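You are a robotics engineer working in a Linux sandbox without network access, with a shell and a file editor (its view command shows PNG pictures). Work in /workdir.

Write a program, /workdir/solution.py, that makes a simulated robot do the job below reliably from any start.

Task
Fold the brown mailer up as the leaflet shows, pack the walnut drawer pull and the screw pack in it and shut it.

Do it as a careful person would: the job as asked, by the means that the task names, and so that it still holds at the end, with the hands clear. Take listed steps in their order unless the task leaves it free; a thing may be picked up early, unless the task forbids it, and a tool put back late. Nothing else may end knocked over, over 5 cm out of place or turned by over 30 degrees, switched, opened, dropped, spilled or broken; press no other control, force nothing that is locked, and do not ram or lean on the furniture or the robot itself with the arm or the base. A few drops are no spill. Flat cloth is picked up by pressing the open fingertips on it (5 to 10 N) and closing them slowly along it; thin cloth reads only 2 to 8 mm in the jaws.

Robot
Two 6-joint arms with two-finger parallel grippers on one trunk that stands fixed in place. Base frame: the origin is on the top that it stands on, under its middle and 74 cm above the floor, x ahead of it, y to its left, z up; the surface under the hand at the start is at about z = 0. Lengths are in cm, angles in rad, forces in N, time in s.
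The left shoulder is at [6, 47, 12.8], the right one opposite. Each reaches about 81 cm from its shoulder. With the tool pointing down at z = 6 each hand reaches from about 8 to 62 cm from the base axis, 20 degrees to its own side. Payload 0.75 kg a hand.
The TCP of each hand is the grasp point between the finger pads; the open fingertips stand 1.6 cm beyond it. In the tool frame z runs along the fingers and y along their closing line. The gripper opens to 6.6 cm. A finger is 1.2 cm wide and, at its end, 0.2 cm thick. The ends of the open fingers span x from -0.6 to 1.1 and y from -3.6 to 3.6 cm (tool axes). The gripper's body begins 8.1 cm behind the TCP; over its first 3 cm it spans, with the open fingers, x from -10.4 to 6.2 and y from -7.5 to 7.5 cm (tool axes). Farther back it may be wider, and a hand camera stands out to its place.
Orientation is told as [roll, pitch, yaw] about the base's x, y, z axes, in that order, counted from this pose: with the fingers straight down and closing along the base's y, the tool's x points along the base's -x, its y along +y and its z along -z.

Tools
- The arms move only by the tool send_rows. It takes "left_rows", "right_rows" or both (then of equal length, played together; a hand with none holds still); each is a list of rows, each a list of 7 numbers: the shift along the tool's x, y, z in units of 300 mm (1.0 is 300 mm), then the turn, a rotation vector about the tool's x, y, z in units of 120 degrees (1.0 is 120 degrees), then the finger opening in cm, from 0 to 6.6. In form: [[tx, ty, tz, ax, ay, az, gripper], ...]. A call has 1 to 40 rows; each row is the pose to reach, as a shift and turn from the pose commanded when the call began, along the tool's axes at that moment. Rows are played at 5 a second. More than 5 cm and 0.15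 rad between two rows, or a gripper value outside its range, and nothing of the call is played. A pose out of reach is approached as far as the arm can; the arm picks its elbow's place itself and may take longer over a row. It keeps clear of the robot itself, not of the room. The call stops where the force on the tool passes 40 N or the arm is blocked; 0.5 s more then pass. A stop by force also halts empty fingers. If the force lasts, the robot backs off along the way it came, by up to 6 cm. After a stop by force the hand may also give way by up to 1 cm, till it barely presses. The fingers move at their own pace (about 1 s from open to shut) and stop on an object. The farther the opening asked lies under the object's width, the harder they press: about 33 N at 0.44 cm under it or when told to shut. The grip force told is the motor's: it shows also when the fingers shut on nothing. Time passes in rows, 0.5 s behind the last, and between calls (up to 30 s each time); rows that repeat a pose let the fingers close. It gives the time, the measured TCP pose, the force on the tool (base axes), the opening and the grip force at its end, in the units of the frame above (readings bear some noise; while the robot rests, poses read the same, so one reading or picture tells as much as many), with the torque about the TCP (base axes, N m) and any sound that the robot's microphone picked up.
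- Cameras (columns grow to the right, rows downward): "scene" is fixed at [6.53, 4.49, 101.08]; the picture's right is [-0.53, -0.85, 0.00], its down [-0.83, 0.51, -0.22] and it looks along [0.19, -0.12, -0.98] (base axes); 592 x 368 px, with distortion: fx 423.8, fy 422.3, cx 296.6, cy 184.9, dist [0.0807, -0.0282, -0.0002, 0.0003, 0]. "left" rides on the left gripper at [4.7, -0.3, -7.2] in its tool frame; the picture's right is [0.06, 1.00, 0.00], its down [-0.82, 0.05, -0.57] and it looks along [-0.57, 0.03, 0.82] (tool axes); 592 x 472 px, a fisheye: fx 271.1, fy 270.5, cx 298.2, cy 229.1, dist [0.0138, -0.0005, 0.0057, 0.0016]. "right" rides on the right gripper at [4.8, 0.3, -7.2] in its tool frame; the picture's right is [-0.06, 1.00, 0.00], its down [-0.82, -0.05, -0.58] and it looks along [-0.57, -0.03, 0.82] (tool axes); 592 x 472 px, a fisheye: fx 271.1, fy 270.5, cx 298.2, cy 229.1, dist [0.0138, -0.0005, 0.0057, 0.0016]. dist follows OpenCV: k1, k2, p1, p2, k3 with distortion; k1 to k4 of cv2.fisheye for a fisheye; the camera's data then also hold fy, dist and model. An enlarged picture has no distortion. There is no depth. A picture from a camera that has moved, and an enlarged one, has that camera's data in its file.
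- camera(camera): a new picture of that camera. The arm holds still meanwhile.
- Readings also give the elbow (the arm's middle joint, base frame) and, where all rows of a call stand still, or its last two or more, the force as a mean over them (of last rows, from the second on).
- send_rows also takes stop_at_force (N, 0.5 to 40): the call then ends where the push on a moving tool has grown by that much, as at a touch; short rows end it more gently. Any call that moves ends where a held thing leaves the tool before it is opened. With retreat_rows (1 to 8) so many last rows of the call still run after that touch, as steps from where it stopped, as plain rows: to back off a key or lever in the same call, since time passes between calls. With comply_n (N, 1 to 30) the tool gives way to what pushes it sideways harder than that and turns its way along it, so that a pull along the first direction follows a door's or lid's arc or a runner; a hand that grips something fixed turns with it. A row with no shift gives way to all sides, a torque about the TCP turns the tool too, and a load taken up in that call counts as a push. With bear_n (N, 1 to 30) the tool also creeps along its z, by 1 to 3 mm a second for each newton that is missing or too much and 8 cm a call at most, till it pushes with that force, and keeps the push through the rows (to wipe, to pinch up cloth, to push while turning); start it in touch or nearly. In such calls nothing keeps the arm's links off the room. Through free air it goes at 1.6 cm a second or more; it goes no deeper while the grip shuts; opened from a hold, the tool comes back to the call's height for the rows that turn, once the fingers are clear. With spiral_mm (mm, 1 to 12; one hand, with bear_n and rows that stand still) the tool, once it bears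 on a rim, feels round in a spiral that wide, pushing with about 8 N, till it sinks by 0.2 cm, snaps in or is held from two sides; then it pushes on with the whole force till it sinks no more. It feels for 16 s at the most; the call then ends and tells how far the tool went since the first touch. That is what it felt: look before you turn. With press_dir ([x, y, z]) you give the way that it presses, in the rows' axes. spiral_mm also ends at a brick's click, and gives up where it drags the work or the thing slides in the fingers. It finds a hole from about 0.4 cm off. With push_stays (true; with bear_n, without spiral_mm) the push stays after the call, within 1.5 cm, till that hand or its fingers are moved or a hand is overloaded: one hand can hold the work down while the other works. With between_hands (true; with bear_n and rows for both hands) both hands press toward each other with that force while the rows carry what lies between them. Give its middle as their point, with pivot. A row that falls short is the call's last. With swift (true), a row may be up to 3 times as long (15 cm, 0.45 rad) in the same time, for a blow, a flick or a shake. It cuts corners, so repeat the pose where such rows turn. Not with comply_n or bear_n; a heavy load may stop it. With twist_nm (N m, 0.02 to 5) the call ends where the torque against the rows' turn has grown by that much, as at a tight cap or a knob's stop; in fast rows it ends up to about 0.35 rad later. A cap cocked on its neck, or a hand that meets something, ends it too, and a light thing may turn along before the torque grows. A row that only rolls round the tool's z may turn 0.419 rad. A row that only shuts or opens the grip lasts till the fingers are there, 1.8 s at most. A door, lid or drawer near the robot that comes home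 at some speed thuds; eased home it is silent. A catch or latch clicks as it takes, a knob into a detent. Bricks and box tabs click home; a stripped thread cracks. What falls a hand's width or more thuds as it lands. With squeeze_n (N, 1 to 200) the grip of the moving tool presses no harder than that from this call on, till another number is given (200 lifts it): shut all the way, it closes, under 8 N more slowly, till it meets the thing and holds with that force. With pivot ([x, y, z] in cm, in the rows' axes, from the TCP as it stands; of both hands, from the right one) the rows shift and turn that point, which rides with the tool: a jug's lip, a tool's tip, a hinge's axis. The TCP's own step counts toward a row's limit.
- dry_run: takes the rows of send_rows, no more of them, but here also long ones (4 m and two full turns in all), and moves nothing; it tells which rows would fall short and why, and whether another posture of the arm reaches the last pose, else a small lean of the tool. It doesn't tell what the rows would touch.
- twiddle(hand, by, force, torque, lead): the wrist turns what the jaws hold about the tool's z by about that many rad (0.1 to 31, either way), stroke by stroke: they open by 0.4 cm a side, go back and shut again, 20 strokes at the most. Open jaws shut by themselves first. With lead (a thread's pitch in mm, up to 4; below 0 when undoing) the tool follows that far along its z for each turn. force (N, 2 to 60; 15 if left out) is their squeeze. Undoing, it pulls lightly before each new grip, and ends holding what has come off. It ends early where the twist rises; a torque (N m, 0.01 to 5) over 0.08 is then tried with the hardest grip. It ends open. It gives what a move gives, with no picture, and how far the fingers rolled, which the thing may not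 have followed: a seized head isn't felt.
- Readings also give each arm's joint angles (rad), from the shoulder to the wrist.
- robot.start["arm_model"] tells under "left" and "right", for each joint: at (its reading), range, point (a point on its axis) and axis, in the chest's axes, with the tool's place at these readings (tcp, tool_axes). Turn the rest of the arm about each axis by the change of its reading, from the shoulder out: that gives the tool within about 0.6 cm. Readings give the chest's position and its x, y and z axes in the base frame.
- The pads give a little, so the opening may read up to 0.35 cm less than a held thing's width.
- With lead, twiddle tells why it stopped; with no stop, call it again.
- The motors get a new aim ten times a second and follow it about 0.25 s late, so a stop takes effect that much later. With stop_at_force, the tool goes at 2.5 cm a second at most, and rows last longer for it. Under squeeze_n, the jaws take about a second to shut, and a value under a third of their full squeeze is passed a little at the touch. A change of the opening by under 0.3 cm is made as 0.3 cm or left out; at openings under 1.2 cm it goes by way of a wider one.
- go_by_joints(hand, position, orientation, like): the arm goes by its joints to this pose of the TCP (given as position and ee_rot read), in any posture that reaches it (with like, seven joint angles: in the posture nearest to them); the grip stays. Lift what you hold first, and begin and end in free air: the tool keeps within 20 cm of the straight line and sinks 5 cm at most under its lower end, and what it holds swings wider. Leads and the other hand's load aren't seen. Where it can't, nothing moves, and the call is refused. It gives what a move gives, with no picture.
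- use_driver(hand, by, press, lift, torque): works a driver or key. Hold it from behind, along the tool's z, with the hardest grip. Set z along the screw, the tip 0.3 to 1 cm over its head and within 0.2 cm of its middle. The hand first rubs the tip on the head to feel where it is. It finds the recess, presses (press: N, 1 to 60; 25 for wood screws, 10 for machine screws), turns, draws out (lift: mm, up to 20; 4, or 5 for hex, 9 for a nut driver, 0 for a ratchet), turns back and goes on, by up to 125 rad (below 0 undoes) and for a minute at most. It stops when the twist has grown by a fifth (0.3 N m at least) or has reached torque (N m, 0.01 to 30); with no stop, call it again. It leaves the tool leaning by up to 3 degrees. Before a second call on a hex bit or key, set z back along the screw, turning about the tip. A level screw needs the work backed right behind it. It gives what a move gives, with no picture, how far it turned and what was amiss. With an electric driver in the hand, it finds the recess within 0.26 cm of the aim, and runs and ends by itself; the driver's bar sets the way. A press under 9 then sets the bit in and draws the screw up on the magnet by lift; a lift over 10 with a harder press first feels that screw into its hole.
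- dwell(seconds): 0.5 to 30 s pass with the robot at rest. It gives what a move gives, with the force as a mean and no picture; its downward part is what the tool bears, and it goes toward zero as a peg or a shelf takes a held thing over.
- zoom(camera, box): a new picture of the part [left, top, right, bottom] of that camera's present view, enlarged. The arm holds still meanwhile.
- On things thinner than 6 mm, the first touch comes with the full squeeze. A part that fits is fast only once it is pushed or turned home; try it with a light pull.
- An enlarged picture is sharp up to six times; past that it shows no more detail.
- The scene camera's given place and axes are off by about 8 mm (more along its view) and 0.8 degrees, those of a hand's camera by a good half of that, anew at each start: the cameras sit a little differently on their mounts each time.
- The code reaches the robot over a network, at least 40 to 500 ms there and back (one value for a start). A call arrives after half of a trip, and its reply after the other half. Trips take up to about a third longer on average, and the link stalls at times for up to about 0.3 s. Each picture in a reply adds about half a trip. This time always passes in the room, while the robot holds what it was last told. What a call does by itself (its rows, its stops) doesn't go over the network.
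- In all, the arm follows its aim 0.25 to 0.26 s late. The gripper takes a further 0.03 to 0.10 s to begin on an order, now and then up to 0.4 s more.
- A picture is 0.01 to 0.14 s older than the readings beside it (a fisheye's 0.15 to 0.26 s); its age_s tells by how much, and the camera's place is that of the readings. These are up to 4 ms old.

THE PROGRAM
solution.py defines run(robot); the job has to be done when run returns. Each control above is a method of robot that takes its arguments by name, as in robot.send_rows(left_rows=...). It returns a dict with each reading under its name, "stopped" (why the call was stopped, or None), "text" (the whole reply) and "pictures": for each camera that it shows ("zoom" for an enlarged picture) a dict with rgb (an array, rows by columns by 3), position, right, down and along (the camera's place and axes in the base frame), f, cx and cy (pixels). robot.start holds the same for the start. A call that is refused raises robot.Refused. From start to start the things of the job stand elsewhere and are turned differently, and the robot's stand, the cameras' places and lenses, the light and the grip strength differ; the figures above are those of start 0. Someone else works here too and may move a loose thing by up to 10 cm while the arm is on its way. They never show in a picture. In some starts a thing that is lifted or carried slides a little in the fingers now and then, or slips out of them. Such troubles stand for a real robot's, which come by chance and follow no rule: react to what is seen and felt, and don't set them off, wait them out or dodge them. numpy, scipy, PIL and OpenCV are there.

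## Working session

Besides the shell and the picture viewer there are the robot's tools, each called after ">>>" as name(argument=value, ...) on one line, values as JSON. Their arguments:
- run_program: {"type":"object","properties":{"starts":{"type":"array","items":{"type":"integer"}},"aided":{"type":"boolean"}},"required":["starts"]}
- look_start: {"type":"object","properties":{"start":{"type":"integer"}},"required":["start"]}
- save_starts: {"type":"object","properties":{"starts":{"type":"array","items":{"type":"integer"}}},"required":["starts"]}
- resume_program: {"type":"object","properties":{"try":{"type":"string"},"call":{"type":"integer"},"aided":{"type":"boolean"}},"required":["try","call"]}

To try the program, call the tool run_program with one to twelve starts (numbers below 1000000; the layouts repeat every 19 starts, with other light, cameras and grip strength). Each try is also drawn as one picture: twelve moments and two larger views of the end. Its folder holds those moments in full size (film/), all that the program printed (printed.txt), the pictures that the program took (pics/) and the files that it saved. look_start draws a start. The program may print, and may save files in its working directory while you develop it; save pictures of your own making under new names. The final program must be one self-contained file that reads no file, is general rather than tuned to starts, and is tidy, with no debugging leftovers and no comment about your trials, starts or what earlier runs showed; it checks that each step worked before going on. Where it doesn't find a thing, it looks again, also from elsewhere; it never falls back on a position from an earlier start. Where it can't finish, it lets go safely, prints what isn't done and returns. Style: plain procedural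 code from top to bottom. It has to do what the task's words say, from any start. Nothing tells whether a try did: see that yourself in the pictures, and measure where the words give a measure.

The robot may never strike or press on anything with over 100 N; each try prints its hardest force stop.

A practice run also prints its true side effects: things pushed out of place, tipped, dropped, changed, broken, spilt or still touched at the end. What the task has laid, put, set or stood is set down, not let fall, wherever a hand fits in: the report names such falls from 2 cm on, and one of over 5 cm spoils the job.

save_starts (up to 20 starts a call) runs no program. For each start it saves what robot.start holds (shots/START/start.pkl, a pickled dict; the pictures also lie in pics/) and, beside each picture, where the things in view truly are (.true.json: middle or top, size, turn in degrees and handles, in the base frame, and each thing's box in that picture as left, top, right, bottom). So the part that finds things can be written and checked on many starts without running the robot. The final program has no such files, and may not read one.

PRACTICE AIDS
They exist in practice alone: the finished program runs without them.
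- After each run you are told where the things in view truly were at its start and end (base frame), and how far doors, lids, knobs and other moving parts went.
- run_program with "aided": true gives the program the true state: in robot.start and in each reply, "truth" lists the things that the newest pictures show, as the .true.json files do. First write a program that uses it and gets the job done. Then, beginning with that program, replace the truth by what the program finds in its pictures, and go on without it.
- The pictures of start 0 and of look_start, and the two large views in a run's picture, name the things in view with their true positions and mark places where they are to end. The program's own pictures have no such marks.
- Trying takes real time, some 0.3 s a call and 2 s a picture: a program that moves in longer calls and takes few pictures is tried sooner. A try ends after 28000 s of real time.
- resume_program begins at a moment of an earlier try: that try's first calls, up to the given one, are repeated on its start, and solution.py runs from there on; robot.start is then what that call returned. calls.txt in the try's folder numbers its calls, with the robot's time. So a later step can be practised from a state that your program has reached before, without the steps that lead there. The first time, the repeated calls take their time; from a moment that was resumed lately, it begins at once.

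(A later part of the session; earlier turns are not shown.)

```bash
cd /workdir && wc -l src/*.py && cat src/a_base.py src/b_model.py
```

```text
  310 src/a_base.py
  149 src/b_model.py
  317 src/c_see.py
  506 src/d_fold.py
  171 src/e_pack.py
   77 src/e_shut.py
   58 src/f_run.py
 1588 total
"""Fold the brown mailer, pack the drawer pull and the screw pack in it, and shut it.

Lengths are in cm. The mailer's frame has its origin on the table under the middle of its
floor: u runs along its length to the right, v from the front wall to the lid, w upward.
"""
import re

import cv2
import numpy as np
from scipy.optimize import least_squares
from scipy.spatial.distance import cdist
from scipy.spatial.transform import Rotation

HANDS = ("left", "right")
SIDE = {"left": -1, "right": 1}
OTHER = {"left": "right", "right": "left"}
POLE_RADIUS = 4.0   # the room that the camera pole on the base axis needs
FREE_AHEAD = 42.0   # the table is used up to this x; the leaflet stands beyond it
TRIES = 4

JOB = {}    # the robot, its last reading and what is known of the room
ARM = {}    # for each hand: where it is meant to be, what it was told, its calibration
BOX = {}    # the mailer's place and the angle of each crease


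class Trouble(Exception):
    """Something keeps the job from going on."""


# ---------------------------------------------------------------- geometry

def unit(v):
    v = np.asarray(v, float)
    return v / np.linalg.norm(v, axis=-1, keepdims=True)


def rot_x(a):
    c, s = np.cos(a), np.sin(a)
    return np.array([[1, 0, 0], [0, c, -s], [0, s, c]])


def rot_y(a):
    c, s = np.cos(a), np.sin(a)
    return np.array([[c, 0, s], [0, 1, 0], [-s, 0, c]])


def rot_z(a):
    c, s = np.cos(a), np.sin(a)
    return np.array([[c, -s, 0], [s, c, 0], [0, 0, 1]])


def turn(vector):
    return cv2.Rodrigues(np.array(vector, float))[0]


def turn_vector(matrix):
    return Rotation.from_matrix(matrix).as_rotvec()


def climb(score, start, steps, halvings):
    """Change one number at a time for as long as the score grows, with ever smaller steps."""
    x, best = np.array(start, float), score(start)
    for size in 0.5 ** np.arange(halvings + 1):
        before = None
        while best != before:
            before = best
            for step in size * np.r_[np.diag(steps), -np.diag(steps)]:
                while (value := score(x + step)) > best:
                    x, best = x + step, value
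    return best, x


def wrap(angle):
    return (angle + np.pi) % (2 * np.pi) - np.pi


def between(first, last, share):
    return tuple(a + share * (b - a) for a, b in zip(first, last))


# ---------------------------------------------------------------- the arms

SHOULDER = {"left": np.array([6.0, 47.0, 12.8]), "right": np.array([6.0, -47.0, 12.8])}
JOINT_SIGN = {"left": np.array([-1, 1, 1, -1, 1, -1]), "right": np.ones(6)}
JOINT_LOW = np.array([-2.9, -1.7, 0.32, -2.9, -1.75, -2.9])
JOINT_HIGH = np.array([2.9, 1.15, 3.0, 2.9, 2.1, 2.9])
UPPER_ARM, FOREARM, HAND_LENGTH, ELBOW_KINK = 30.585, 30.0, 19.97, 0.196
FLANGE_TO_TOOL = np.array([[0, 0, 1], [0, 1, 0], [-1, 0, 0.0]])
TOOL_DOWN = np.diag([-1.0, 1.0, -1.0])
TIP = np.array([0.25, 0.0, 1.6])                       # between the fingertips, tool axes
OPEN = 6.6
STRAIGHT = 0.22                                        # a wrist that is bent less than this
SAG = np.array([0, 2.55, 2.05, 12, 6, 20]) * 1e-3      # rad that a joint gives for each N m
DRAG = np.array([2.3, 2.3, 2.3, 1.0, 2.0, 3.5]) * 1e-3  # rad that an unloaded joint trails
STIFFNESS = np.array([45, 265, 235, 80, 120, 30])       # N m for each rad


def links(hand, q):
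    """The TCP's pose, and a point and the axis of each joint."""
    waist = rot_z(q[0])
    upper = waist @ rot_y(q[1] + ELBOW_KINK - np.pi / 2)
    fore = upper @ rot_y(q[2] - ELBOW_KINK) @ rot_x(q[3])
    flange = fore @ rot_y(q[4]) @ rot_x(q[5])
    elbow = SHOULDER[hand] + upper[:, 0] * UPPER_ARM
    wrist = elbow + fore[:, 0] * FOREARM
    points = np.array([SHOULDER[hand], SHOULDER[hand], elbow, wrist, wrist, wrist])
    axes = np.array([[0, 0, 1], waist[:, 1], waist[:, 1], fore[:, 0], fore[:, 1], flange[:, 0]])
    return wrist + flange[:, 0] * HAND_LENGTH, flange @ FLANGE_TO_TOOL, points, axes


def tip_pose(hand, q):
    tcp, R = links(hand, q)[:2]
    return tcp + R @ TIP, R


def joints_for(hand, tip, R, near=None, wrist=1):
    """The joint angles that bring the fingertips to a pose, the wrist bent down (1), up (-1) or as in `near`."""
    w = tip - R @ TIP - R[:, 2] * HAND_LENGTH - SHOULDER[hand]
    waist = np.arctan2(w[1], w[0])
    bend = np.arccos(np.clip((w @ w - UPPER_ARM ** 2 - FOREARM ** 2) / (2 * UPPER_ARM * FOREARM), -1, 1))
    rise = np.arctan2(w[2], np.hypot(w[0], w[1]))
    rise += np.arctan2(FOREARM * np.sin(bend), UPPER_ARM + FOREARM * np.cos(bend))
    M = (rot_z(waist) @ rot_y(bend - rise)).T @ R @ FLANGE_TO_TOOL.T
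    a, b, c = np.arctan2(M[1, 0], -M[2, 0]), np.arccos(np.clip(M[0, 0], -1, 1)), np.arctan2(M[0, 1], M[0, 2])
    arm = [waist, np.pi / 2 - ELBOW_KINK - rise, bend + ELBOW_KINK]
    both = np.array([arm + [a, b, c], arm + [wrap(a + np.pi), -b, wrap(c + np.pi)]])
    return both[int(wrist < 0) if near is None else np.argmin(np.abs(both - near).sum(1))]


def weight_torques(hand, q):
    _, R, points, axes = links(hand, q)
    masses = ((0.8, (points[1] + points[2]) / 2, 2), (0.9, (points[2] + points[3]) / 2, 3),
              (0.85, points[3] + R @ [-1.0, 0, 10], 6))
    torques = np.zeros(6)
    for mass, middle, n in masses:
        lever = middle - points[:n]
        torques[:n] += 0.0981 * mass * (lever[:, 0] * axes[:n, 1] - lever[:, 1] * axes[:n, 0])
    return torques


def lead_for(hand, q, push):
    """How far the motors must be told beyond q for the fingertips to push with that force."""
    tcp, R, points, axes = links(hand, q)
    return np.cross(axes, tcp + R @ TIP - points) @ push / 100 / STIFFNESS


def command_for(hand, q, way, lead=0.0):
    """What the motors must be told for the joints to come to rest at q, moving in the sense `way`."""
    give = SAG * weight_torques(hand, q) - lead
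    return q - ARM[hand]["offset"] - give + way * (DRAG + 0.62 * np.abs(give))


def read_joints(hand):
    reading = JOB["reading"]
    near = np.array(reading[hand + "_joint angles"])[[0, 1, 3, 4, 5, 6]] * JOINT_SIGN[hand]
    if abs(near[4]) < 0.3:
        return near
    R = Rotation.from_euler("xyz", reading[hand + "_ee_rot"]).as_matrix() @ TOOL_DOWN
    return joints_for(hand, reading[hand + "_position"] + R @ TIP, R, near)


def where(hand):
    """The fingertips' true pose."""
    return tip_pose(hand, read_joints(hand) + ARM[hand]["offset"])


def opening(hand):
    return JOB["reading"][hand + "_gripper_width"]


def state_of(hand):
    return ARM[hand]["q"], ARM[hand]["grip"], ARM[hand]["push"]


def take_reading(reply):
    JOB["reading"] = reply
    JOB["heard"] += reply["text"].count("click")


def adopt_pose(hand):
    """Carry on from where the arm is, after a call that ended elsewhere than planned."""
    arm = ARM[hand]
    arm["q"] = read_joints(hand) + arm["offset"]
    arm.update(told=links(hand, command_for(hand, arm["q"], np.zeros(6)))[:2], push=np.zeros(3))


def jump(hand, q):
    """Go by the joints through free air. This also makes the commanded pose exactly known."""
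    arm = ARM[hand]
    way = np.clip((q - arm["q"]) / 0.01, -1, 1)
    command = command_for(hand, q, way)
    tcp, R = links(hand, command)[:2]
    reply = JOB["robot"].go_by_joints(
        hand=hand, position=tcp.tolist(), like=np.insert(command * JOINT_SIGN[hand], 2, 0).tolist(),
        orientation=Rotation.from_matrix(R @ TOOL_DOWN).as_euler("xyz").tolist())
    take_reading(reply)
    arm.update(q=q, way=way, told=(tcp, R))
    if reply["stopped"]:
        adopt_pose(hand)


def row_for(hand, origin, q, grip, push):
    arm, (tcp0, R0) = ARM[hand], origin
    lead = lead_for(hand, q, push)
    change = q + lead - arm["q"] - lead_for(hand, arm["q"], arm["push"])
    way = np.clip(arm["way"] + change / 0.002, -1, 1)
    tcp, R = links(hand, command_for(hand, q, way, lead))[:2]
    arm.update(q=q, way=way, grip=grip, push=push, told=(tcp, R))
    return np.r_[R0.T @ (tcp - tcp0) / 30, turn_vector(R0.T @ R) / np.radians(120), round(grip, 3)].tolist()


def play(tracks):
    """Send equally long lists of (joints, opening, push), one entry a row. False if they were cut short.

    With the wrist straight the force reading means nothing, so such stretches are crossed by the joints.
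    Card that gives way between the fingers counts as a lost hold, which matters only when carrying.
    A hand that only holds something down takes up its push again with the next rows.
    """
    stops = 0
    while any(tracks.values()):
        count = 40
        for hand, track in tracks.items():
            straight = [abs(q[4]) < STRAIGHT for q, _, _ in track[:-1]] + [False]
            beyond = straight.index(False)
            if beyond or track[0][0][4] * ARM[hand]["q"][4] < 0:
                jump(hand, track[beyond][0])
                track[:beyond] = [track[beyond]] * beyond
            count = min(count, (straight + [True]).index(True, beyond))
        origins, before = {hand: ARM[hand]["told"] for hand in tracks}, {hand: state_of(hand) for hand in tracks}
        reply = JOB["robot"].send_rows(**{hand + "_rows": [row_for(hand, origins[hand], *entry) for entry in track[:count]]
                                          for hand, track in tracks.items()})
        take_reading(reply)
        if not reply["stopped"] and "out of reach" not in reply["text"]:
            tracks = {hand: track[count:] for hand, track in tracks.items()}
            continue
        for hand in HANDS:
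            adopt_pose(hand)
        stops += 1
        if any(arm["busy"] in GOODS for arm in ARM.values()) or "left the tool" not in reply["text"] or stops > 8:
            for hand, (q, _, push) in before.items():
                if push.any() and np.allclose(q, tracks[hand][-1][0]):
                    tip, R = tip_pose(hand, q)
                    ARM[hand].update(q=joints_for(hand, np.r_[where(hand)[0][:2], tip[2]], R, q), push=push)
            return False
        count = int((re.findall(r"row (\d+)", reply["text"]) + [count])[0]) - 1
        tracks = {hand: [between(state_of(hand), track[count], share) for share in (0.4, 0.75)] + track[count:]
                  for hand, track in tracks.items()}
    return True


def to(hand, tip=None, R=None, grip=None, finger=0, speed=8.0, wrist=0, wait=0, push=(0, 0, 0)):
    """A way point for `move`. A pose or grip left out stays; speed is in cm/s, wait in rows, push in N.

    With finger = 1 or -1, `tip` is the place for the fingertip on that side of the tool's y.
    With wrist = 1 or -1 the arm goes by its joints to that posture, else the hand goes straight.
    """
    return {hand: dict(tip=tip, R=R, grip=grip, finger=finger, speed=speed, wrist=wrist, wait=wait,
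                       push=np.array(push, float))}


def leg(hand, states, goal):
    """The joints on the way to one way point, the share of the time at which each is passed,
    the opening at the end, and the rows that it needs."""
    q0, grip0, push0 = states[hand]
    p0, R0 = tip_pose(hand, q0)
    grip = grip0 if goal["grip"] is None else float(np.clip(goal["grip"], 0, OPEN))
    R1 = R0 if goal["R"] is None else goal["R"]
    p1 = p0 if goal["tip"] is None else goal["tip"] - goal["finger"] * grip / 2 * R1[:, 1]
    if goal["wrist"]:
        qs = free_path(hand, states, joints_for(hand, p1, R1, wrist=goal["wrist"]), max(grip, grip0))
    else:
        spin, qs = turn_vector(R1 @ R0.T), [q0]
        for t in np.linspace(0, 1, 13)[1:]:
            qs.append(joints_for(hand, p0 + t * (p1 - p0), turn(t * spin) @ R0, qs[-1]))
        qs = np.array(qs)
    steps = np.abs(np.diff(qs, axis=0)).max(1)
    if steps.max() > 1.5 or (qs < np.minimum(JOINT_LOW, q0) - 0.1).any() or (qs > np.maximum(JOINT_HIGH, q0) + 0.1).any():
        raise Trouble(f"the {hand} arm cannot follow its path")
    poses = [tip_pose(hand, q) for q in qs]
    rows = np.cumsum([0] + [max(5 * np.linalg.norm(b[0] - a[0]) / goal["speed"], np.linalg.norm(b[1] - a[1]) / 0.165,
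                                step / 0.2, 1e-6) for a, b, step in zip(poses, poses[1:], steps)])
    needed = max(rows[-1] + np.linalg.norm(goal["push"] - push0) / 8, abs(grip - grip0) / 1.3, 1)
    return qs, rows / rows[-1], grip, int(np.ceil(needed - 0.02))


def move(*points):
    """Pass through way points; two joined with | are reached together. False if the move was cut short."""
    tracks = {hand: [state_of(hand)] for hand in HANDS}
    for point in points:
        legs = {h: leg(h, {k: track[-1] for k, track in tracks.items()}, goal) for h, goal in point.items()}
        n = max(rows for *_, rows in legs.values())
        shares = np.minimum(np.arange(1, n + max(goal["wait"] for goal in point.values()) + 1) / n, 1)
        for h in HANDS:
            state = _, grip0, push0 = tracks[h][-1]
            for t in shares:
                if h in point:
                    qs, times, grip, _ = legs[h]
                    q = np.array([np.interp(t, times, joint) for joint in qs.T])
                    state = q, *between((grip0, push0), (grip, point[h]["push"]), t)
                tracks[h].append(state)
    return play({h: tracks[h][1:] for h in HANDS if ARM[h]["push"].any() or any(h in point for point in points)})


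def pointing(along, camera_side=None, closing=None):
    """Tool axes with the fingers along a direction and the camera, or the closing line, toward another."""
    z = unit(along)
    y = unit(np.cross(z, camera_side) if closing is None else closing - z * np.dot(closing, z))
    return np.column_stack([np.cross(y, z), y, z])


# ---------------------------------------------------------------- the mailer's panels

UP = np.array([0.0, 0.0, 1.0])
CARD = 0.3
PLACE = ("x", "y", "yaw")
WORK_PLACE = (18.0, 0.0, -np.pi / 2)

# name: (the panel that it hangs on, the way out from its crease, the crease's distance, its outline when flat)
PANELS = {
    "floor": (None, (0, 0), 0, [(-9.32, -5.15), (9.32, -5.15), (9.32, 5.15), (-9.32, 5.15)]),
    "front wall": ("floor", (0, -1), 5.15, [(-9, -5.15), (-9, -10.42), (-1.1, -10.42), (-0.78, -9.64), (0, -9.32),
                                            (0.78, -9.64), (1.1, -10.42), (9, -10.42), (9, -5.15)]),
    "back wall": ("floor", (0, 1), 5.15, [(9, 5.15), (9, 10.45), (-9, 10.45), (-9, 5.15)]),
    "lid": ("back wall", (0, 1), 10.45, [(8.22, 10.45), (8.22, 20.41), (-8.22, 20.41), (-8.22, 10.45)]),
    "tuck flap": ("lid", (0, 1), 20.41, [(7.7, 20.41), (7.7, 23), (7.44, 24.06), (6.66, 24.84), (5.6, 25.1),
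                                         (-5.6, 25.1), (-6.66, 24.84), (-7.44, 24.06), (-7.7, 23), (-7.7, 20.41)])}
for side, s in SIDE.items():
    for name, parent, crease, outline in (
            ("front ear", "front wall", 9.0, [(9, -10.22), (11.2, -10.07), (13.66, -8.63), (13.66, -5.88), (13.28, -5.49), (9, -5.49)]),
            ("back ear", "back wall", 9.0, [(9, 5.49), (13.28, 5.49), (13.66, 5.88), (13.66, 8.63), (11.2, 10.07), (9, 10.22)]),
            ("lid wing", "lid", 8.22, [(8.22, 10.75), (9.65, 11.23), (10.6, 12.03), (12.55, 14.95), (12.55, 18.2), (8.22, 19.78)]),
            ("outer wall", "floor", 9.32, [(9.32, -5.28), (14.63, -5.28), (14.63, 5.28), (9.32, 5.28)]),
            ("wall top", side + " outer wall", 14.63, [(14.63, -4.88), (15.31, -4.84), (15.31, 4.84), (14.63, 4.88)]),
            ("inner wall", side + " wall top", 15.31, [(15.31, -4.84), (20.3, -4.54), (20.3, -1.03), (20.6, -0.75), (20.6, 0.75),
                                                       (20.3, 1.03), (20.3, 4.54), (15.31, 4.84)])):
        PANELS[f"{side} {name}"] = (parent, (s, 0), crease, [(s * u, v) for u, v in outline[::s]])


def rim_of(outline):
    sides = zip(outline, outline[1:] + outline[:1])
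    return np.concatenate([np.linspace(a, b, int(np.hypot(*np.subtract(a, b)) / 0.5) + 1, endpoint=False) for a, b in sides])


RIMS = [rim_of(outline) for *_, outline in PANELS.values()]
OWNER = np.repeat(np.arange(len(RIMS)), [len(rim) for rim in RIMS])                 # the panel of each rim point
NEXT = np.concatenate([np.roll(np.flatnonzero(OWNER == k), -1) for k in range(len(RIMS))])
PANEL_MAP = np.full((600, 600), -1, np.int16)                                       # the blank, in mm about its middle
for number, rim in enumerate(RIMS):
    cv2.fillPoly(PANEL_MAP, [np.round(10 * rim + 300).astype(np.int32)], number)


def panel_at(flat_points):
    cells = np.clip(np.round(10 * flat_points + 300), 0, 599).astype(int)
    return PANEL_MAP[cells[:, 1], cells[:, 0]]


FLAT_RIM = np.concatenate(RIMS)
BEYOND = panel_at((FLAT_RIM + FLAT_RIM[NEXT]) / 2 + unit(FLAT_RIM[NEXT] - FLAT_RIM)[:, ::-1] * [0.12, -0.12])


def box_place():
    return np.array([BOX[key] for key in PLACE])


def placed(place):
    return BOX | dict(zip(PLACE, place))


def way(u, v, w):
    """A direction of the mailer's frame in the base frame."""
    return rot_z(BOX["yaw"]) @ np.array([u, v, w], float)


def at(u, v, w):
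    """A point of the mailer's frame in the base frame."""
    return np.array([BOX["x"], BOX["y"], 0]) + way(u, v, w)


def panel_frame(name, state):
    """The turn and shift that take points (u, v, height over the card's middle) of a flat panel to their place."""
    parent, (a, b), crease, _ = PANELS[name]
    if parent is None:
        return rot_z(state["yaw"]), np.array([state["x"], state["y"], CARD / 2])
    R, shift = panel_frame(parent, state)
    fold, hinge = turn(np.radians(state[name]) * np.array([b, -a, 0])), crease * np.array([a, b, 0])
    return R @ fold, shift + R @ (hinge - fold @ hinge)


def on(name, along, out, inside=0.0, angle=None):
    """The place on a panel that lies so far along and out from its crease, if the crease had that angle."""
    _, (a, b), crease, _ = PANELS[name]
    R, shift = panel_frame(name, BOX if angle is None else BOX | {name: angle})
    return shift + R @ [a * (crease + out) + abs(b) * along, b * (crease + out) + abs(a) * along, inside]


def reaching(hand, rise, swing=0.0, roll=0.0):
    """Tool axes for a hand that comes from its own side, `rise` degrees from above and `swing` degrees
    from the front. Without roll one finger is over the other and the camera is toward the lid."""
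    s, rise, swing = SIDE[hand], np.radians(rise), np.radians(swing)
    along = way(-s * np.cos(rise) * np.cos(swing), np.cos(rise) * np.sin(swing), -np.sin(rise))
    return pointing(along, way(s * np.sin(swing), np.cos(swing), 0)) @ rot_z(s * np.radians(roll))


def finger_toward(R, direction):
    return np.sign(R[:, 1] @ direction)


def tilted(R, angle):
    """Tool axes leaned toward the mailer's front by that many degrees."""
    return turn(np.radians(angle) * way(1, 0, 0)) @ R


def card_points(state):
    """The rim points of all panels."""
    frames = [panel_frame(name, state) for name in PANELS]
    return np.concatenate([rim @ R[:, :2].T + shift for rim, (R, shift) in zip(RIMS, frames)])


# ---------------------------------------------------------------- ways through free air

def hand_balls(hand, q, grip):
    """Middles and radii of balls that cover a hand."""
    balls = [(4.7, 0, -8, 2.2), (-8.5, 0, -11.8, 3.5), (-4.5, 0, -11.8, 3.3), (0, 0, -14, 3.6), (0, 0, -20, 4)]
    for f in (-1, 1):
        balls += [(0.25, f * grip / 2, 1, 0.7), (0, f * (grip / 2 + 0.7), -1.5, 1.5), (0, f * (grip / 2 + 1), -4.5, 2.6),
                  (0, f * 6, -8.6, 2.3), (0, f * 2.5, -8.6, 2.6)]
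    balls, (tcp, R) = np.array(balls), links(hand, q)[:2]
    return tcp + balls[:, :3] @ R.T, balls[:, 3]


def free_path(hand, states, goal, grip):
    """Joints from here to a goal. The arm draws back as far as it must to keep clear of everything."""
    start, card = states[hand][0], card_points(BOX)[::3]
    others, other_radii = hand_balls(OTHER[hand], *states[OTHER[hand]][:2])

    def room(q):
        middles, radii = hand_balls(hand, q, grip)
        x, y, z = middles.T
        gaps = [z, cdist(middles, card).min(1), (cdist(middles, others) - other_radii).min(1) - 1,
                np.hypot(x, y) - POLE_RADIUS, FREE_AHEAD + 0.5 * z - x]
        return np.minimum(np.min(gaps - radii, axis=1), 4.0)

    best = None
    for share, back in [(0, 0)] + [(share, back) for share in (0.12, 0.25, 0.4, 0.6, 0.8, 1) for back in (0, 1)]:
        a, b = start.copy(), goal.copy()
        for q in (a, b):
            q[:3] += share * ([SIDE[hand] * 0.8 if back else q[0], -0.9, 1.9] - q[:3])
        qs = np.concatenate([np.linspace(start, a, 6)[:-1], np.linspace(a, b, 17), np.linspace(b, goal, 6)[1:]])
        gaps = np.array([room(q) for q in qs])
        gone = np.r_[0, np.cumsum(np.abs(np.diff(qs, axis=0)) @ [4, 4, 3, 1.5, 2, 0.7])][:, None]
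        wanted = np.minimum(np.minimum(gaps[0] + gone, gaps[-1] + gone[-1] - gone), 4.0)
        cost = np.max(wanted - gaps) + 1.5 * share
        if best is None or cost < best[0]:
            best = cost, qs
        if best[0] < 1.5 * share + 0.2:
            break
    return best[1]
```

```bash
cd /workdir && cat src/d_fold.py
```

```text
# ---------------------------------------------------------------- holding and pushing card

# Where a hand holds the mailer down: u on its own side, v, w, the hand's rise, swing and roll, its opening,
# and how many fingertips press. Where only one does, the other hangs outside the wall.
PINS = {"front wall": (5, -6.5, 0.53, 62, -15, 90, 5, 2), "floor": (1, 0.9, 0.51, 65, -20, 90, 6, 2),
        "back of the floor": (1.5, 3.7, 0.55, 60, -13, 90, 4.6, 2), "lid": (4, 16.5, 0.51, 65, 0, 90, 6, 2),
        "side": (17, -0.5, 0.53, 62, -25, 90, 6, 2), "tray": (3, -1, 0.45, 73, 0, 94, OPEN, 1),
        "tray from behind": (4.8, -2.5, 0.5, 67, -45, 94, OPEN, 1), "tray from above": (4.9, -1.4, 0.32, 88, -20, 94, OPEN, 1),
        "rim": (8.55, -2.2, 5.65, 32, 0, 0, 3.2, 1)}
TURN_FOLLOWED = 0.75   # the share of the fingertips' turn that card on the table follows


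def aim(hand):
    return tip_pose(hand, ARM[hand]["q"])[0]


def fingertip(hand, finger):
    tip, R = where(hand)
    return tip + finger * opening(hand) / 2 * R[:, 1]


def lag(hand):
    """How far a hand has fallen behind under its load."""
    return np.clip(aim(hand) - where(hand)[0], -3.2, 3.2)


def resistance(direction):
    """The force that holds the right hand back on its way."""
    return -np.dot(JOB["reading"]["right_ft_force"], direction)


def unpin():
    for hand in HANDS:
        if ARM[hand]["busy"] in PINS:
            move(to(hand), to(hand, aim(hand) + 0.6 * UP, speed=2), to(hand, aim(hand) + 7 * UP))
            ARM[hand]["busy"] = None


def holds(hand, spot):
    """Whether a hand presses on that spot of the mailer."""
    u, v, w, *posture, _, fingers = PINS[spot]
    tip = fingertip(hand, finger_toward(reaching(hand, *posture), way(0, 1, 1)) * (fingers == 1))
    return ARM[hand]["busy"] == spot and ARM[hand]["push"].any() and np.linalg.norm(tip - at(SIDE[hand] * u, v, w)) < 1.5


def pin(hand, spot):
    """Hold the mailer down with this hand alone. If it has moved meanwhile, take hold anew.
    On the rim the push leans inward, lest the mailer tip over its edge."""
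    u, v, w, *posture, grip, fingers = PINS[spot]
    for attempt in range(TRIES + 1):
        if holds(hand, spot):
            return
        unpin()
        if attempt == TRIES:
            raise Trouble("the mailer cannot be held down")
        if attempt:
            inspect()
        bring_back()
        withdraw(but=hand)
        tip, R = at(SIDE[hand] * u, v, w), reaching(hand, *posture)
        f = finger_toward(R, way(0, 1, 1)) * (fingers == 1)
        ARM[hand]["busy"] = spot
        move(to(hand, np.r_[tip[:2], 8 if f else 3.5], R, grip, f, speed=15, wrist=1 if posture[0] > 50 else -1),
             to(hand, tip + 0.7 * UP, finger=f), to(hand, tip, finger=f, speed=2),
             to(hand, push=way(-3.5 * SIDE[hand], 0, -13) if spot == "rim" else -16 * UP))
        if idle_hands() and spot != "rim":
            inspect()


def insist(least, names, action, *args):
    """Repeat an action, with a look at these creases after each go, till the first stays folded by at least that angle."""
    for _ in range(TRIES):
        if BOX[names[0]] < least:
            action(*args)
            inspect(*names)
    if BOX[names[0]] < least:
        raise Trouble(f"the {names[0]} does not stay folded")


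def touch(hand, name, along, out, angle, R, finger, gap=0.0, grip=OPEN, lead=0.0, **how):
    """The way point at which a fingertip lies on a panel's outer face, with its crease at that angle."""
    inward = on(name, along, out, 1, angle) - on(name, along, out, 0, angle)
    gap += CARD / 2 + 0.5 * abs(inward @ R[:, 0]) + 0.22 * max(finger * inward @ R[:, 1], 0)
    return to(hand, on(name, along, out, -gap, angle) + lead, R, grip, finger, **how)


def in_place(slack):
    return abs(wrap(WORK_PLACE[2] - BOX["yaw"])) < 0.04 * slack and np.linalg.norm(box_place()[:2] - WORK_PLACE[:2]) < 0.7 * slack


def slide_tray():
    """Take the upright front wall between the fingers and slide the mailer to the work place."""
    hand = "left" if BOX["y"] > 0 else "right"

    def at_wall(above, **how):
        return to(hand, on("front wall", 3.2 * SIDE[hand], 3.3) + above * UP, reaching(hand, 75, 0, 90), **how)

    withdraw(but=hand)
    move(at_wall(4.5, grip=3, speed=18, wrist=1), at_wall(0, speed=4), at_wall(0, grip=0, wait=2))
    BOX.update(placed(WORK_PLACE))
    move(at_wall(0.2, speed=3), at_wall(0.2, grip=3, wait=2), at_wall(4.5))


def slide_blank():
    """Press on the flat card with both hands, well inside its slits, carry it to the work place and turn it toward its heading."""
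    start, goal = at(0, 4, 0), np.array([WORK_PLACE[0] + 4, WORK_PLACE[1], 0])
    spin = np.clip(wrap(WORK_PLACE[2] - BOX["yaw"]) / TURN_FOLLOWED, -0.95, 0.95)

    def both(share, height, force=0, **how):
        point = {}
        for hand, s in SIDE.items():
            first, tip = (start + t * (goal - start) + rot_z((t - 0.5) * spin) @ [0, -s * 6.8, 0] for t in (0, share))
            ahead = (tip - first) / max(np.linalg.norm(tip - first), 0.5)
            R = rot_z((share - 0.5) * spin + s * abs(spin) / 3) @ pointing([0, s * 0.55, -1], [0, -s, 0])
            point |= to(hand, tip + height * UP, R, 3, push=force * (0.55 * ahead - UP), **how)
        return point

    move(both(0, 6, speed=18, wrist=1), both(0, 0.5, speed=6), *[both(share, 0.5, 6, speed=5) for share in np.linspace(0, 1, 5)],
         both(1, 0.5, 6, wait=1), both(1, 0.5, 4), both(1, 0.5, 2), both(1, 0.5), both(1, 0.9, speed=1), both(1, 5))
    yaw = wrap(BOX["yaw"] + TURN_FOLLOWED * spin)
    BOX.update(placed([*(goal - 4 * rot_z(yaw)[:, 1])[:2], yaw]))


def place_blank():
    """Bring the blank to where both arms reach all round it."""
    for slack in np.linspace(1, 2.5, 4 * TRIES):
        inspect()
        if in_place(slack):
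            return survey()
        slide_blank()
    raise Trouble("the mailer does not slide to its place")


def bring_back():
    """Put the mailer back at its place if it has come to lie well off it, while both hands are free."""
    for _ in range(TRIES):
        if len(idle_hands()) == 2 and not in_place(5) and BOX["lid"] < 5:
            slide_blank() if BOX["back wall"] < 10 else slide_tray()
            inspect()


# ---------------------------------------------------------------- front wall, back wall and ears

# How the right hand pushes a wall over. For some angles of the wall: the fingertip's place along it and
# out from its crease, the opening, and the hand's rise, swing and roll.
RAISING = {"front wall": ((22, 8.1, 4.4, OPEN, 35, 12, 180), (50, 8.1, 4.4, OPEN, 29, 19, 187),
                          (85, 5.3, 4.4, OPEN, 22, 27, 195), (100, 5, 4.4, OPEN, 26, 30, 195)),
           "back wall": ((12, 8.6, 10.8, OPEN, 35, 5, 180), (50, 8.6, 10.8, OPEN, 31, -17, 152),
                         (80, 6.6, 10.8, OPEN, 28, -34, 130), (90, 6, 10.8, OPEN, 31, -36, 126))}
OVERFOLDING = {"front wall": ((50, 8.1, 4.4, OPEN, 23, 32, 180), (90, 5.7, 4.4, 3.9, 26, 29, 192), (146, 5.7, 4.4, 0, 41, 42, 217)),
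               "back wall": ((38, 8, 10.2, 0, 14, -34, 75), (90, 4.5, 8.7, 0, 21, -45, 85), (146, 3.5, 6.8, 0, 33, -52, 95))}
LOWER = -1      # the finger that is the lower one in these postures
SQUARE = 85.5   # a wall that leans out more than this keeps its ears in the side wall's way


def sweeping(keys, name, angle, beyond=(0, 0), speed=5, **how):
    angles, *columns = np.transpose(keys[name])
    along, out, grip, *posture = [np.interp(angle, angles, column) for column in columns]
    return touch("right", name, along + beyond[0], out + beyond[1], angle, reaching("right", *posture), LOWER,
                 grip=grip, speed=speed, **how)


def pry(name, along, length, swing, wrist):
    """Push the lower fingertip against a flat panel's edge and lift it, so that it stays off the table.

    A fingertip that is pushed along the table digs in, so it feels for the table first and skims just over it.
    Where table and edge were felt is kept for the moves that follow.
    """
    R, inward = reaching("right", 35, swing, 180), way(-1, 0, 0)
    length += 0.5 * abs(inward @ R[:, 0])
    edge = on(name, along, length, 0, 0)

    def near(depth, height, **how):
        return to("right", edge + depth * inward + height * UP, R, OPEN, LOWER, **how)

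    def lifted(angle, out, force=7, speed=3):
        return to("right", on(name, along, length + out, 0, angle) + shift, finger=LOWER, speed=speed, wait=12 * (angle > 40),
                  push=force * (on(name, along, 0, 0, angle) - on(name, along, 1, 0, angle)))

    move(near(-1.5, 2.5, speed=18, wrist=wrist), near(-1.5, 0.5, speed=5), near(-1.5, -0.2, speed=1.5))
    for height in (-0.35, -0.5, -0.65):
        if lag("right")[2] > -0.22 and JOB["reading"]["right_ft_force"][2] < 9:
            move(near(-1.5, height, speed=1.5))
    edge[2] = fingertip("right", LOWER)[2] + 0.04
    move(near(-1.5, 0.22, speed=1), near(-0.6, 0.13, speed=1.5))
    miss = np.clip(fingertip("right", LOWER) - (edge - 0.6 * inward + 0.13 * UP), -0.25, 0.25)
    for depth in np.arange(0.1, 1.3, 0.16):
        went = move(near(depth - miss @ inward, -miss[2], speed=1.5))
        shift = fingertip("right", LOWER) - edge
        if not went or depth - shift @ inward > 0.1 and resistance(inward) > 7:
            if shift @ inward > -0.45:
                break
            miss[2] -= 0.1
            move(near(-1.2, 0.1 - miss[2], speed=1.5))
    JOB["felt"] = edge[2] * UP + max(shift @ inward + 0.1, 0) * inward
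    shift += edge - on(name, along, length, 0, 0)
    move(lifted(5, -0.15, speed=1), *[lifted(angle, -0.1) for angle in (12, 19, 26, 33, 39, 44)])
    move(lifted(40, 0.2, 0), lifted(30, 1.5, 0))
    BOX[name] = 13


def plough(swing, wrist, *path):
    """Run the lower fingertip along the table, in under a raised panel and on under its neighbour.
    If it catches on the panel's edge or on the table, it backs off and tries another height."""
    for height in (0.2, 0.05, 0.35, -0.1):
        outside, within, end = (at(u, v, height) + JOB["felt"] for u, v in path)
        if move(to("right", outside + way(1.5, 0, 2.5), reaching("right", 35, swing, 180), OPEN, LOWER, speed=18, wrist=wrist),
                to("right", outside + way(0.5, 0, 0), finger=LOWER, speed=3.5, wait=1),
                to("right", within, finger=LOWER, speed=3)) and resistance(way(-1, 0, 0)) < 12:
            return move(to("right", end + 0.08 * UP, finger=LOWER, speed=3.5))
        move(to("right", outside + way(0.5, 0, 0.1), finger=LOWER, speed=3))
    raise Trouble("the fingertip does not get under the card")


def pry_front_ear():
    pin("left", "front wall")
    pry("right front ear", -7.6, 4.66, 12, -1)


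def pry_lid_wing():
    pin("left", "lid")
    pry("right lid wing", 16.5, 4.33, 5, 1)


def raise_front_wall():
    """Get under the front wall by way of its ear and fold it up. Midway it is let down once, which frees
    a fingertip that has caught in the ear's crease."""
    wall, ear = "front wall", "right front ear"
    insist(7, (ear,), pry_front_ear)
    pin("left", "floor")
    plough(12, -1, (14.6, -8.3), (12.5, -8.5), (10, -9.3))
    move(to("right", aim("right") + way(-1.7, 0, 0), speed=3, push=way(-3, 0, 3)),
         *[sweeping(RAISING, wall, angle, lead=JOB["felt"] * [1, 1, 0], wait=20 * (angle == 105))
           for angle in (20, 40, 55, 35, 18, 40, 60, 80, 105, 80, 60, 35)])
    BOX[wall] = 48
    move(to("right", on(ear, -9, 6, -1, 0), finger=LOWER))
    flatten_ear(0)


def flatten_ear(wrist):
    """Press the pried ear back into line with its wall, lest it dig in when the wall is pushed over."""
    ear, R = "right front ear", reaching("right", 32, 15, 183)
    clear = max(BOX[ear], 15)
    keys = (clear + 15, 5.8), (clear + 10, 3.5), (-10, 3.5), (clear, 3.5), (clear, 6)
    move(*[to("right", on(ear, -7.6, out, 0.5, angle), R, OPEN, LOWER, 18 if wrist and not k else 5, wrist * (k == 0), 3 * (angle < 0))
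           for k, (angle, out) in enumerate(keys)])
    BOX[ear] = 0


def raise_back_wall():
    """Get under the lid by way of its wing, and lever the back wall up with it."""
    wall = "back wall"
    insist(7, ("right lid wing",), pry_lid_wing)
    pin("left", "lid")
    plough(5, 1, (13.5, 16.3), (11.5, 16.1), (9.1, 16))
    ARM["right"]["busy"] = "under the card"
    pin("left", "tray")
    move(*[sweeping(RAISING, wall, angle, wait=20 * (angle == 92)) for angle in (10, 25, 40, 55, 72, 92, 72, 55, 35)],
         sweeping(RAISING, wall, 33, (7, 0)))
    ARM["right"]["busy"], BOX[wall] = None, 45


def overfold(name, spot, beyond, wrist):
    """Push a raised wall far past upright and hold it there, so that it springs back to stand square.

    The arm gives under the load, so each step leads by as much as the one before fell behind.
    """
    pin("left", spot)
    start, lead = BOX[name] - 11, np.zeros(3)
    top = JOB[name] = min(JOB[name] + 1.5 * (87 - BOX[name]), 153) if BOX[name] > 78 and name in JOB else 146
    move(sweeping(OVERFOLDING, name, start, beyond, speed=18, wrist=wrist),
         *[sweeping(OVERFOLDING, name, angle) for angle in np.linspace(start, 80, 3)])
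    for angle in (*np.linspace(97, top, 4), top):
        if not move(sweeping(OVERFOLDING, name, angle, lead=lead)):
            break
        lead = lag("right")
    else:
        move(to("right", wait=70))
    move(*[sweeping(OVERFOLDING, name, 75 + share * (angle - 75), lead=share * lead) for share in (0.75, 0.5, 0.25, 0)],
         sweeping(OVERFOLDING, name, 72, beyond))
    BOX[name] = 87


def bend_wing(hand, there, farthest, back):
    """Take a lid wing between the fingers and lead it through pairs of angles, the lid's and its own."""
    name = hand + " lid wing"

    def wing_at(lid, wing, out=2.7, **how):
        BOX.update({"lid": lid, name: wing})
        return to(hand, on(name, 16.5, out), tilted(reaching(hand, 50 - wing / 20, wing, 90), lid), **how)

    now = BOX["lid"], BOX[name]
    if move(wing_at(*now, 7.5, grip=5, speed=18, wrist=1), wing_at(*now), wing_at(*now, grip=0, wait=2)):
        move(*[wing_at(*key) for key in there], wing_at(*farthest, wait=13), *[wing_at(*key) for key in back])
    move(to(hand, grip=3, wait=2), wing_at(*back[-1], 7))


def fold_front_wall():
    names = "front wall", "right front ear"
    insist(25, names, raise_front_wall)
    for _ in range(2):
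        if BOX["right front ear"] > 12:
            flatten_ear(-1)
            inspect(*names)
    insist(SQUARE, names, overfold, "front wall", "back of the floor", (2, 2.5), -1)


def fold_back_wall():
    names = "back wall", "right back ear", "right lid wing"
    insist(25, names[::2], raise_back_wall)
    insist(SQUARE, names, overfold, "back wall", "side", (8, 0), 1)
    for _ in range(2):
        if BOX["right lid wing"] > 6:   # pried up, it would catch the camera of the hand that folds the side
            pin("left", "side")
            lid = BOX["lid"]
            bend_wing("right", [(lid, -5)], (lid, -28), [(lid, -2)])
            inspect(*names)


def fold_ear(hand, end):
    """Sweep an ear inward with one finger, then pinch it against its wall so that it stays square.

    The sweep is low, so that it does not tip the wall in and jam the ear on the card under it.
    """
    name, s = f"{hand} {end} ear", 1 if end == "back" else -1

    def finger_at(out, inside, height, rise, swing=0, grip=4, speed=5, **how):
        R = reaching(hand, rise, -s * swing, 90)
        return to(hand, on(name, s * (5.15 + height), out, inside, 0), R, grip, finger_toward(R, way(0, -s, 0)), speed, **how)

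    pin(OTHER[hand], "side")
    splay = 4.4 * np.sin(np.radians(min(BOX[name], 0)))
    move(finger_at(6, splay - 2.5, 3, 36, 22, speed=18, wrist=-1), finger_at(3.7, splay - 1.2, 1.3, 36, 22),
         finger_at(3.8, -0.6, 1.3, 36, 22), finger_at(2.9, 2, 1.3, 36, 10), finger_at(0.5, 2.7, 1.4, 36),
         finger_at(-0.6, 2.7, 1.85, 33), finger_at(-0.9, 2.7, 2, 32, grip=3.1, wait=1), finger_at(-2, 2.7, 2.4, 30, grip=2.95),
         finger_at(-2, 0.8, 2.4, 30, grip=0.9, speed=0.9, wait=10), finger_at(-2, 2.8, 2.4, 30, grip=3.3, speed=0.7, wait=1))
    move(finger_at(7, 2.8, 2.4, 30, grip=3.3, speed=8))
    BOX[name] = 90


def nudge_back_wall(hand):
    """Push the back wall upright again, because its ears keep the side walls from closing while it leans out."""
    def behind(angle, along=4.5, **how):
        return touch(hand, "back wall", along * SIDE[hand], 8.7, angle, reaching(hand, 21, -45, 85), 0, grip=0, **how)

    clear = BOX["back wall"] - 10
    move(behind(clear, 13, speed=18, wrist=1), behind(clear), behind(94, speed=4, wait=10), behind(clear, speed=4), behind(clear, 13))
    BOX["back wall"] = 87


def fold_ears():
    for hand in ("right", "left"):
        pin(OTHER[hand], "side")
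        inspect(hand + " front ear", hand + " back ear")
        for end in ("front", "back"):
            insist(75, (f"{hand} {end} ear", end + " wall"), fold_ear, hand, end)


# ---------------------------------------------------------------- side walls

# The stages of rolling a side over: the angles of its top and inner wall, how far out on the inner wall
# one finger lies, the hand's rise, and the gap between the other finger and the outer wall.
ROLLING = ((15, 10, 3.2, 64, 1.1), (40, 12, 2.8, 64, 1.1), (65, 12, 2.4, 64, 1.1), (90, 12, 2, 66, 0.4),
           (100, 25, 2.2, 72, 0.2), (95, 50, 2.5, 78, 0.2), (80, 82, 2.3, 80, 0.2))
# The stages of seating its tab, with the wall pinched: the fingertips' height, the hand's rise and its push.
# Leaning out lifts the tab off the floor; leaning in brings it over its slot and drives it down.
SEATING = ((3.2, 90, 0), (3.25, 66, 0), (3.1, 103, 5), (3.25, 64, 0), (3.1, 104, 12), (3.25, 64, 0), (3.1, 104, 17))
LOCKED = (89.6, 81, 99)


def side_panels(hand):
    return tuple(f"{hand} {name}" for name in ("outer wall", "wall top", "inner wall"))


def raise_side(hand):
    """The other hand lifts the front wall, so that the card tips back. This hand slides a finger under
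    the side, and folds it up once the card is let down and held."""
    lifter, s, outer = OTHER[hand], SIDE[hand], side_panels(hand)[0]
    unpin()
    inspect("front wall")
    bring_back()
    wall_top, pivot, low = on("front wall", -3.2 * s, 3.8), at(0, 5.3, 0), finger_toward(reaching(hand, 35), -UP)

    def tipped(angle, above=0, speed=4, **how):
        return to(lifter, pivot + tilted(wall_top - pivot, -angle) + above * UP, tilted(reaching(lifter, 75, 0, 90), -angle),
                  speed=speed, **how)

    def under(v, w, **how):
        return to(hand, at(19 * s, v, w), reaching(hand, 35), OPEN, low, **how)

    def lifting(angle, out=9.5):
        return touch(hand, outer, -2, out, angle, reaching(hand, 35 - angle / 8), low, wait=20 * (angle == 100))

    move(under(-8, 3, speed=18, wrist=-1), tipped(0, 4, grip=3, speed=18, wrist=1), tipped(0), tipped(0, grip=0, wait=2))
    move(tipped(6.5), tipped(13) | under(-8, 0.85), under(-3, 0.85, speed=5), tipped(6.5), tipped(1.5),
         tipped(1.5, grip=OPEN), tipped(0, 4))
    ARM[hand]["busy"] = "under the card"
    pin(lifter, "tray from behind")
    move(*[lifting(angle) for angle in (15, 30, 45, 60, 75, 90, 100, 80, 60, 40)], lifting(35, 14))
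    ARM[hand]["busy"], BOX[outer] = None, 50


def roll_over(hand):
    """Push a raised side upright, roll it over the ears, and pinch and rock it till its tab clicks into the floor.

    One finger rides on the inner wall. The other passes down outside the outer wall and then backs it.
    The tab only goes down if the top's crease has set well, so that one is held folded for a while.
    """
    s, heard, names = SIDE[hand], JOB["heard"], side_panels(hand)
    outer, top, inner = names
    raised, curled, inward = BOX[outer], BOX[top] + BOX[inner], finger_toward(reaching(hand, 64), UP)

    def pushing(angle, back=0.0, **how):
        BOX[outer] = angle
        return to(hand, on(inner, -2, 5) + way(s * (0.5 + back), 0, -1.8), reaching(hand, 64), 0, **how)

    def rolling(top_angle, inner_angle, out, rise, gap):
        BOX.update(zip(names, (90, top_angle, inner_angle)))
        tip = on(inner, -2, out, -0.2)
        grip = ((on(outer, -2, 5.3) - tip) @ way(s, 0, 0) + gap) / np.sin(np.radians(rise))
        return to(hand, tip, reaching(hand, rise), grip, inward, speed=3, wait=35 * (top_angle == 90))

    move(pushing(raised, 3, speed=18, wrist=1), *[pushing(angle, speed=5) for angle in np.linspace(raised, 90 - curled / 2, 4)])
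    points = [rolling(*key) for key in ROLLING if key[0] + key[1] > curled + 10]
    for point in points + [to(hand, at(9 * s, -2, w), reaching(hand, rise), 0, wait=2, push=-force * UP) for w, rise, force in SEATING]:
        if JOB["heard"] > heard or not move(point) or lag(hand)[2] < -1.4:
            break
    tip = where(hand)[0]
    move(to(hand, tip + 0.2 * UP, reaching(hand, 86), 3, wait=2), to(hand, tip + 7 * UP))
    BOX.update(zip(names, LOCKED))
    return JOB["heard"] > heard


def unroll(hand):
    """Stroke a side that has not locked out flat again, which takes the set out of its inner crease."""
    keys = (6.2, 10, 90), (6.2, 5, 90), (11, 5, 100), (15, 4.3, 92), (18, 2.8, 80), (19, 0.6, 70), (18, 5, 70), (18, 11, 70)
    move(*[to(hand, at(u * SIDE[hand], -1.4, w), reaching(hand, rise), 0, speed=5 if k else 18, wrist=int(k == 0), wait=50 * (w < 1))
           for k, (u, w, rise) in enumerate(keys)])
    BOX.update(zip(side_panels(hand), (25, 15, 30)))


def fold_side(hand):
    outer, top, inner = names = side_panels(hand)
    for _ in range(TRIES):
        insist(30, (outer, "front wall", "back wall"), raise_side, hand)
        pin(OTHER[hand], "tray from behind")
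        if BOX["back wall"] < 87:
            nudge_back_wall(hand)
        clicked = roll_over(hand)
        inspect("back wall", "front wall", *names)
        if BOX[outer] > 80 and BOX[top] + BOX[inner] > (155 if clicked else 172):
            BOX.update(zip(names + (hand + " front ear", hand + " back ear"), LOCKED + (89.5, 89.5)))
            return
    raise Trouble(f"the {hand} side wall does not lock")


# ---------------------------------------------------------------- the lid's wings and flap

def crease_flap():
    """Take the tuck flap and fold it, leaning the lid back out of the way of the packing."""
    def flap_at(lid, flap, out=2.6, **how):
        BOX.update({"lid": lid, "tuck flap": flap})
        return to("left", on("tuck flap", -5, out), tilted(reaching("left", 57, 0, 90), BOX["back wall"] - 90 + lid + flap), **how)

    pin("right", "tray from behind")
    now = BOX["lid"], BOX["tuck flap"]
    if move(flap_at(*now, 7, grip=5, speed=18, wrist=1), flap_at(*now), flap_at(*now, grip=0, wait=2)):
        move(*[flap_at(*angles) for angles in np.linspace(now, (-40, 78), 4)[1:]], flap_at(-48, 110, wait=20),
             flap_at(-36, 80), flap_at(-24, 52))
    move(to("left", grip=4, wait=2), flap_at(-23, 53, 7))


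def crease_wing(hand):
    """Take a lid wing and fold it, letting the lid lean back under the load."""
    bend_wing(hand, ((-29, 26), (-35, 52), (-42, 78)), (-48, 105), ((-36, 78), (-25, 52)))


def pinch_wing(hand):
    """Pinch a folded wing against the lid, so that it springs back to a little past square."""
    name = hand + " lid wing"

    def finger_at(lid, out, inside, grip=4.2, speed=5, **how):
        BOX["lid"] = lid
        R = tilted(reaching(hand, 28, 0, 90), lid)
        return to(hand, on(name, 16.1, out, inside, 0), R, grip, finger_toward(R, way(0, -1, 0)), speed, **how)

    lid = BOX["lid"]
    move(finger_at(lid, 6.5, 2.6, speed=18, wrist=1), finger_at(lid, 0.3, 2.6), finger_at(lid - 2, -2, 2.5),
         finger_at(-32, -2, 0.7, 0.9, 4), finger_at(-48, -2, 0.7, 0.9, 4, wait=55), finger_at(-28, -2, 2.8, speed=4, wait=2))
    move(finger_at(-27, 7, 2.8, speed=8))
    BOX[name] = 100


def fold_wings_and_flap():
    unpin()
    BOX["front wall"] = BOX["back wall"] = 89.3
    inspect("lid", "tuck flap")
    insist(40, ("tuck flap", "lid"), crease_flap)
    for hand, spot in (("left", "tray from behind"), ("right", "tray from above")):
        name = hand + " lid wing"
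        pin(OTHER[hand], spot)
        inspect("lid", name)
        insist(35, (name, "lid"), crease_wing, hand)
        insist(92, (name, "lid"), pinch_wing, hand)
```

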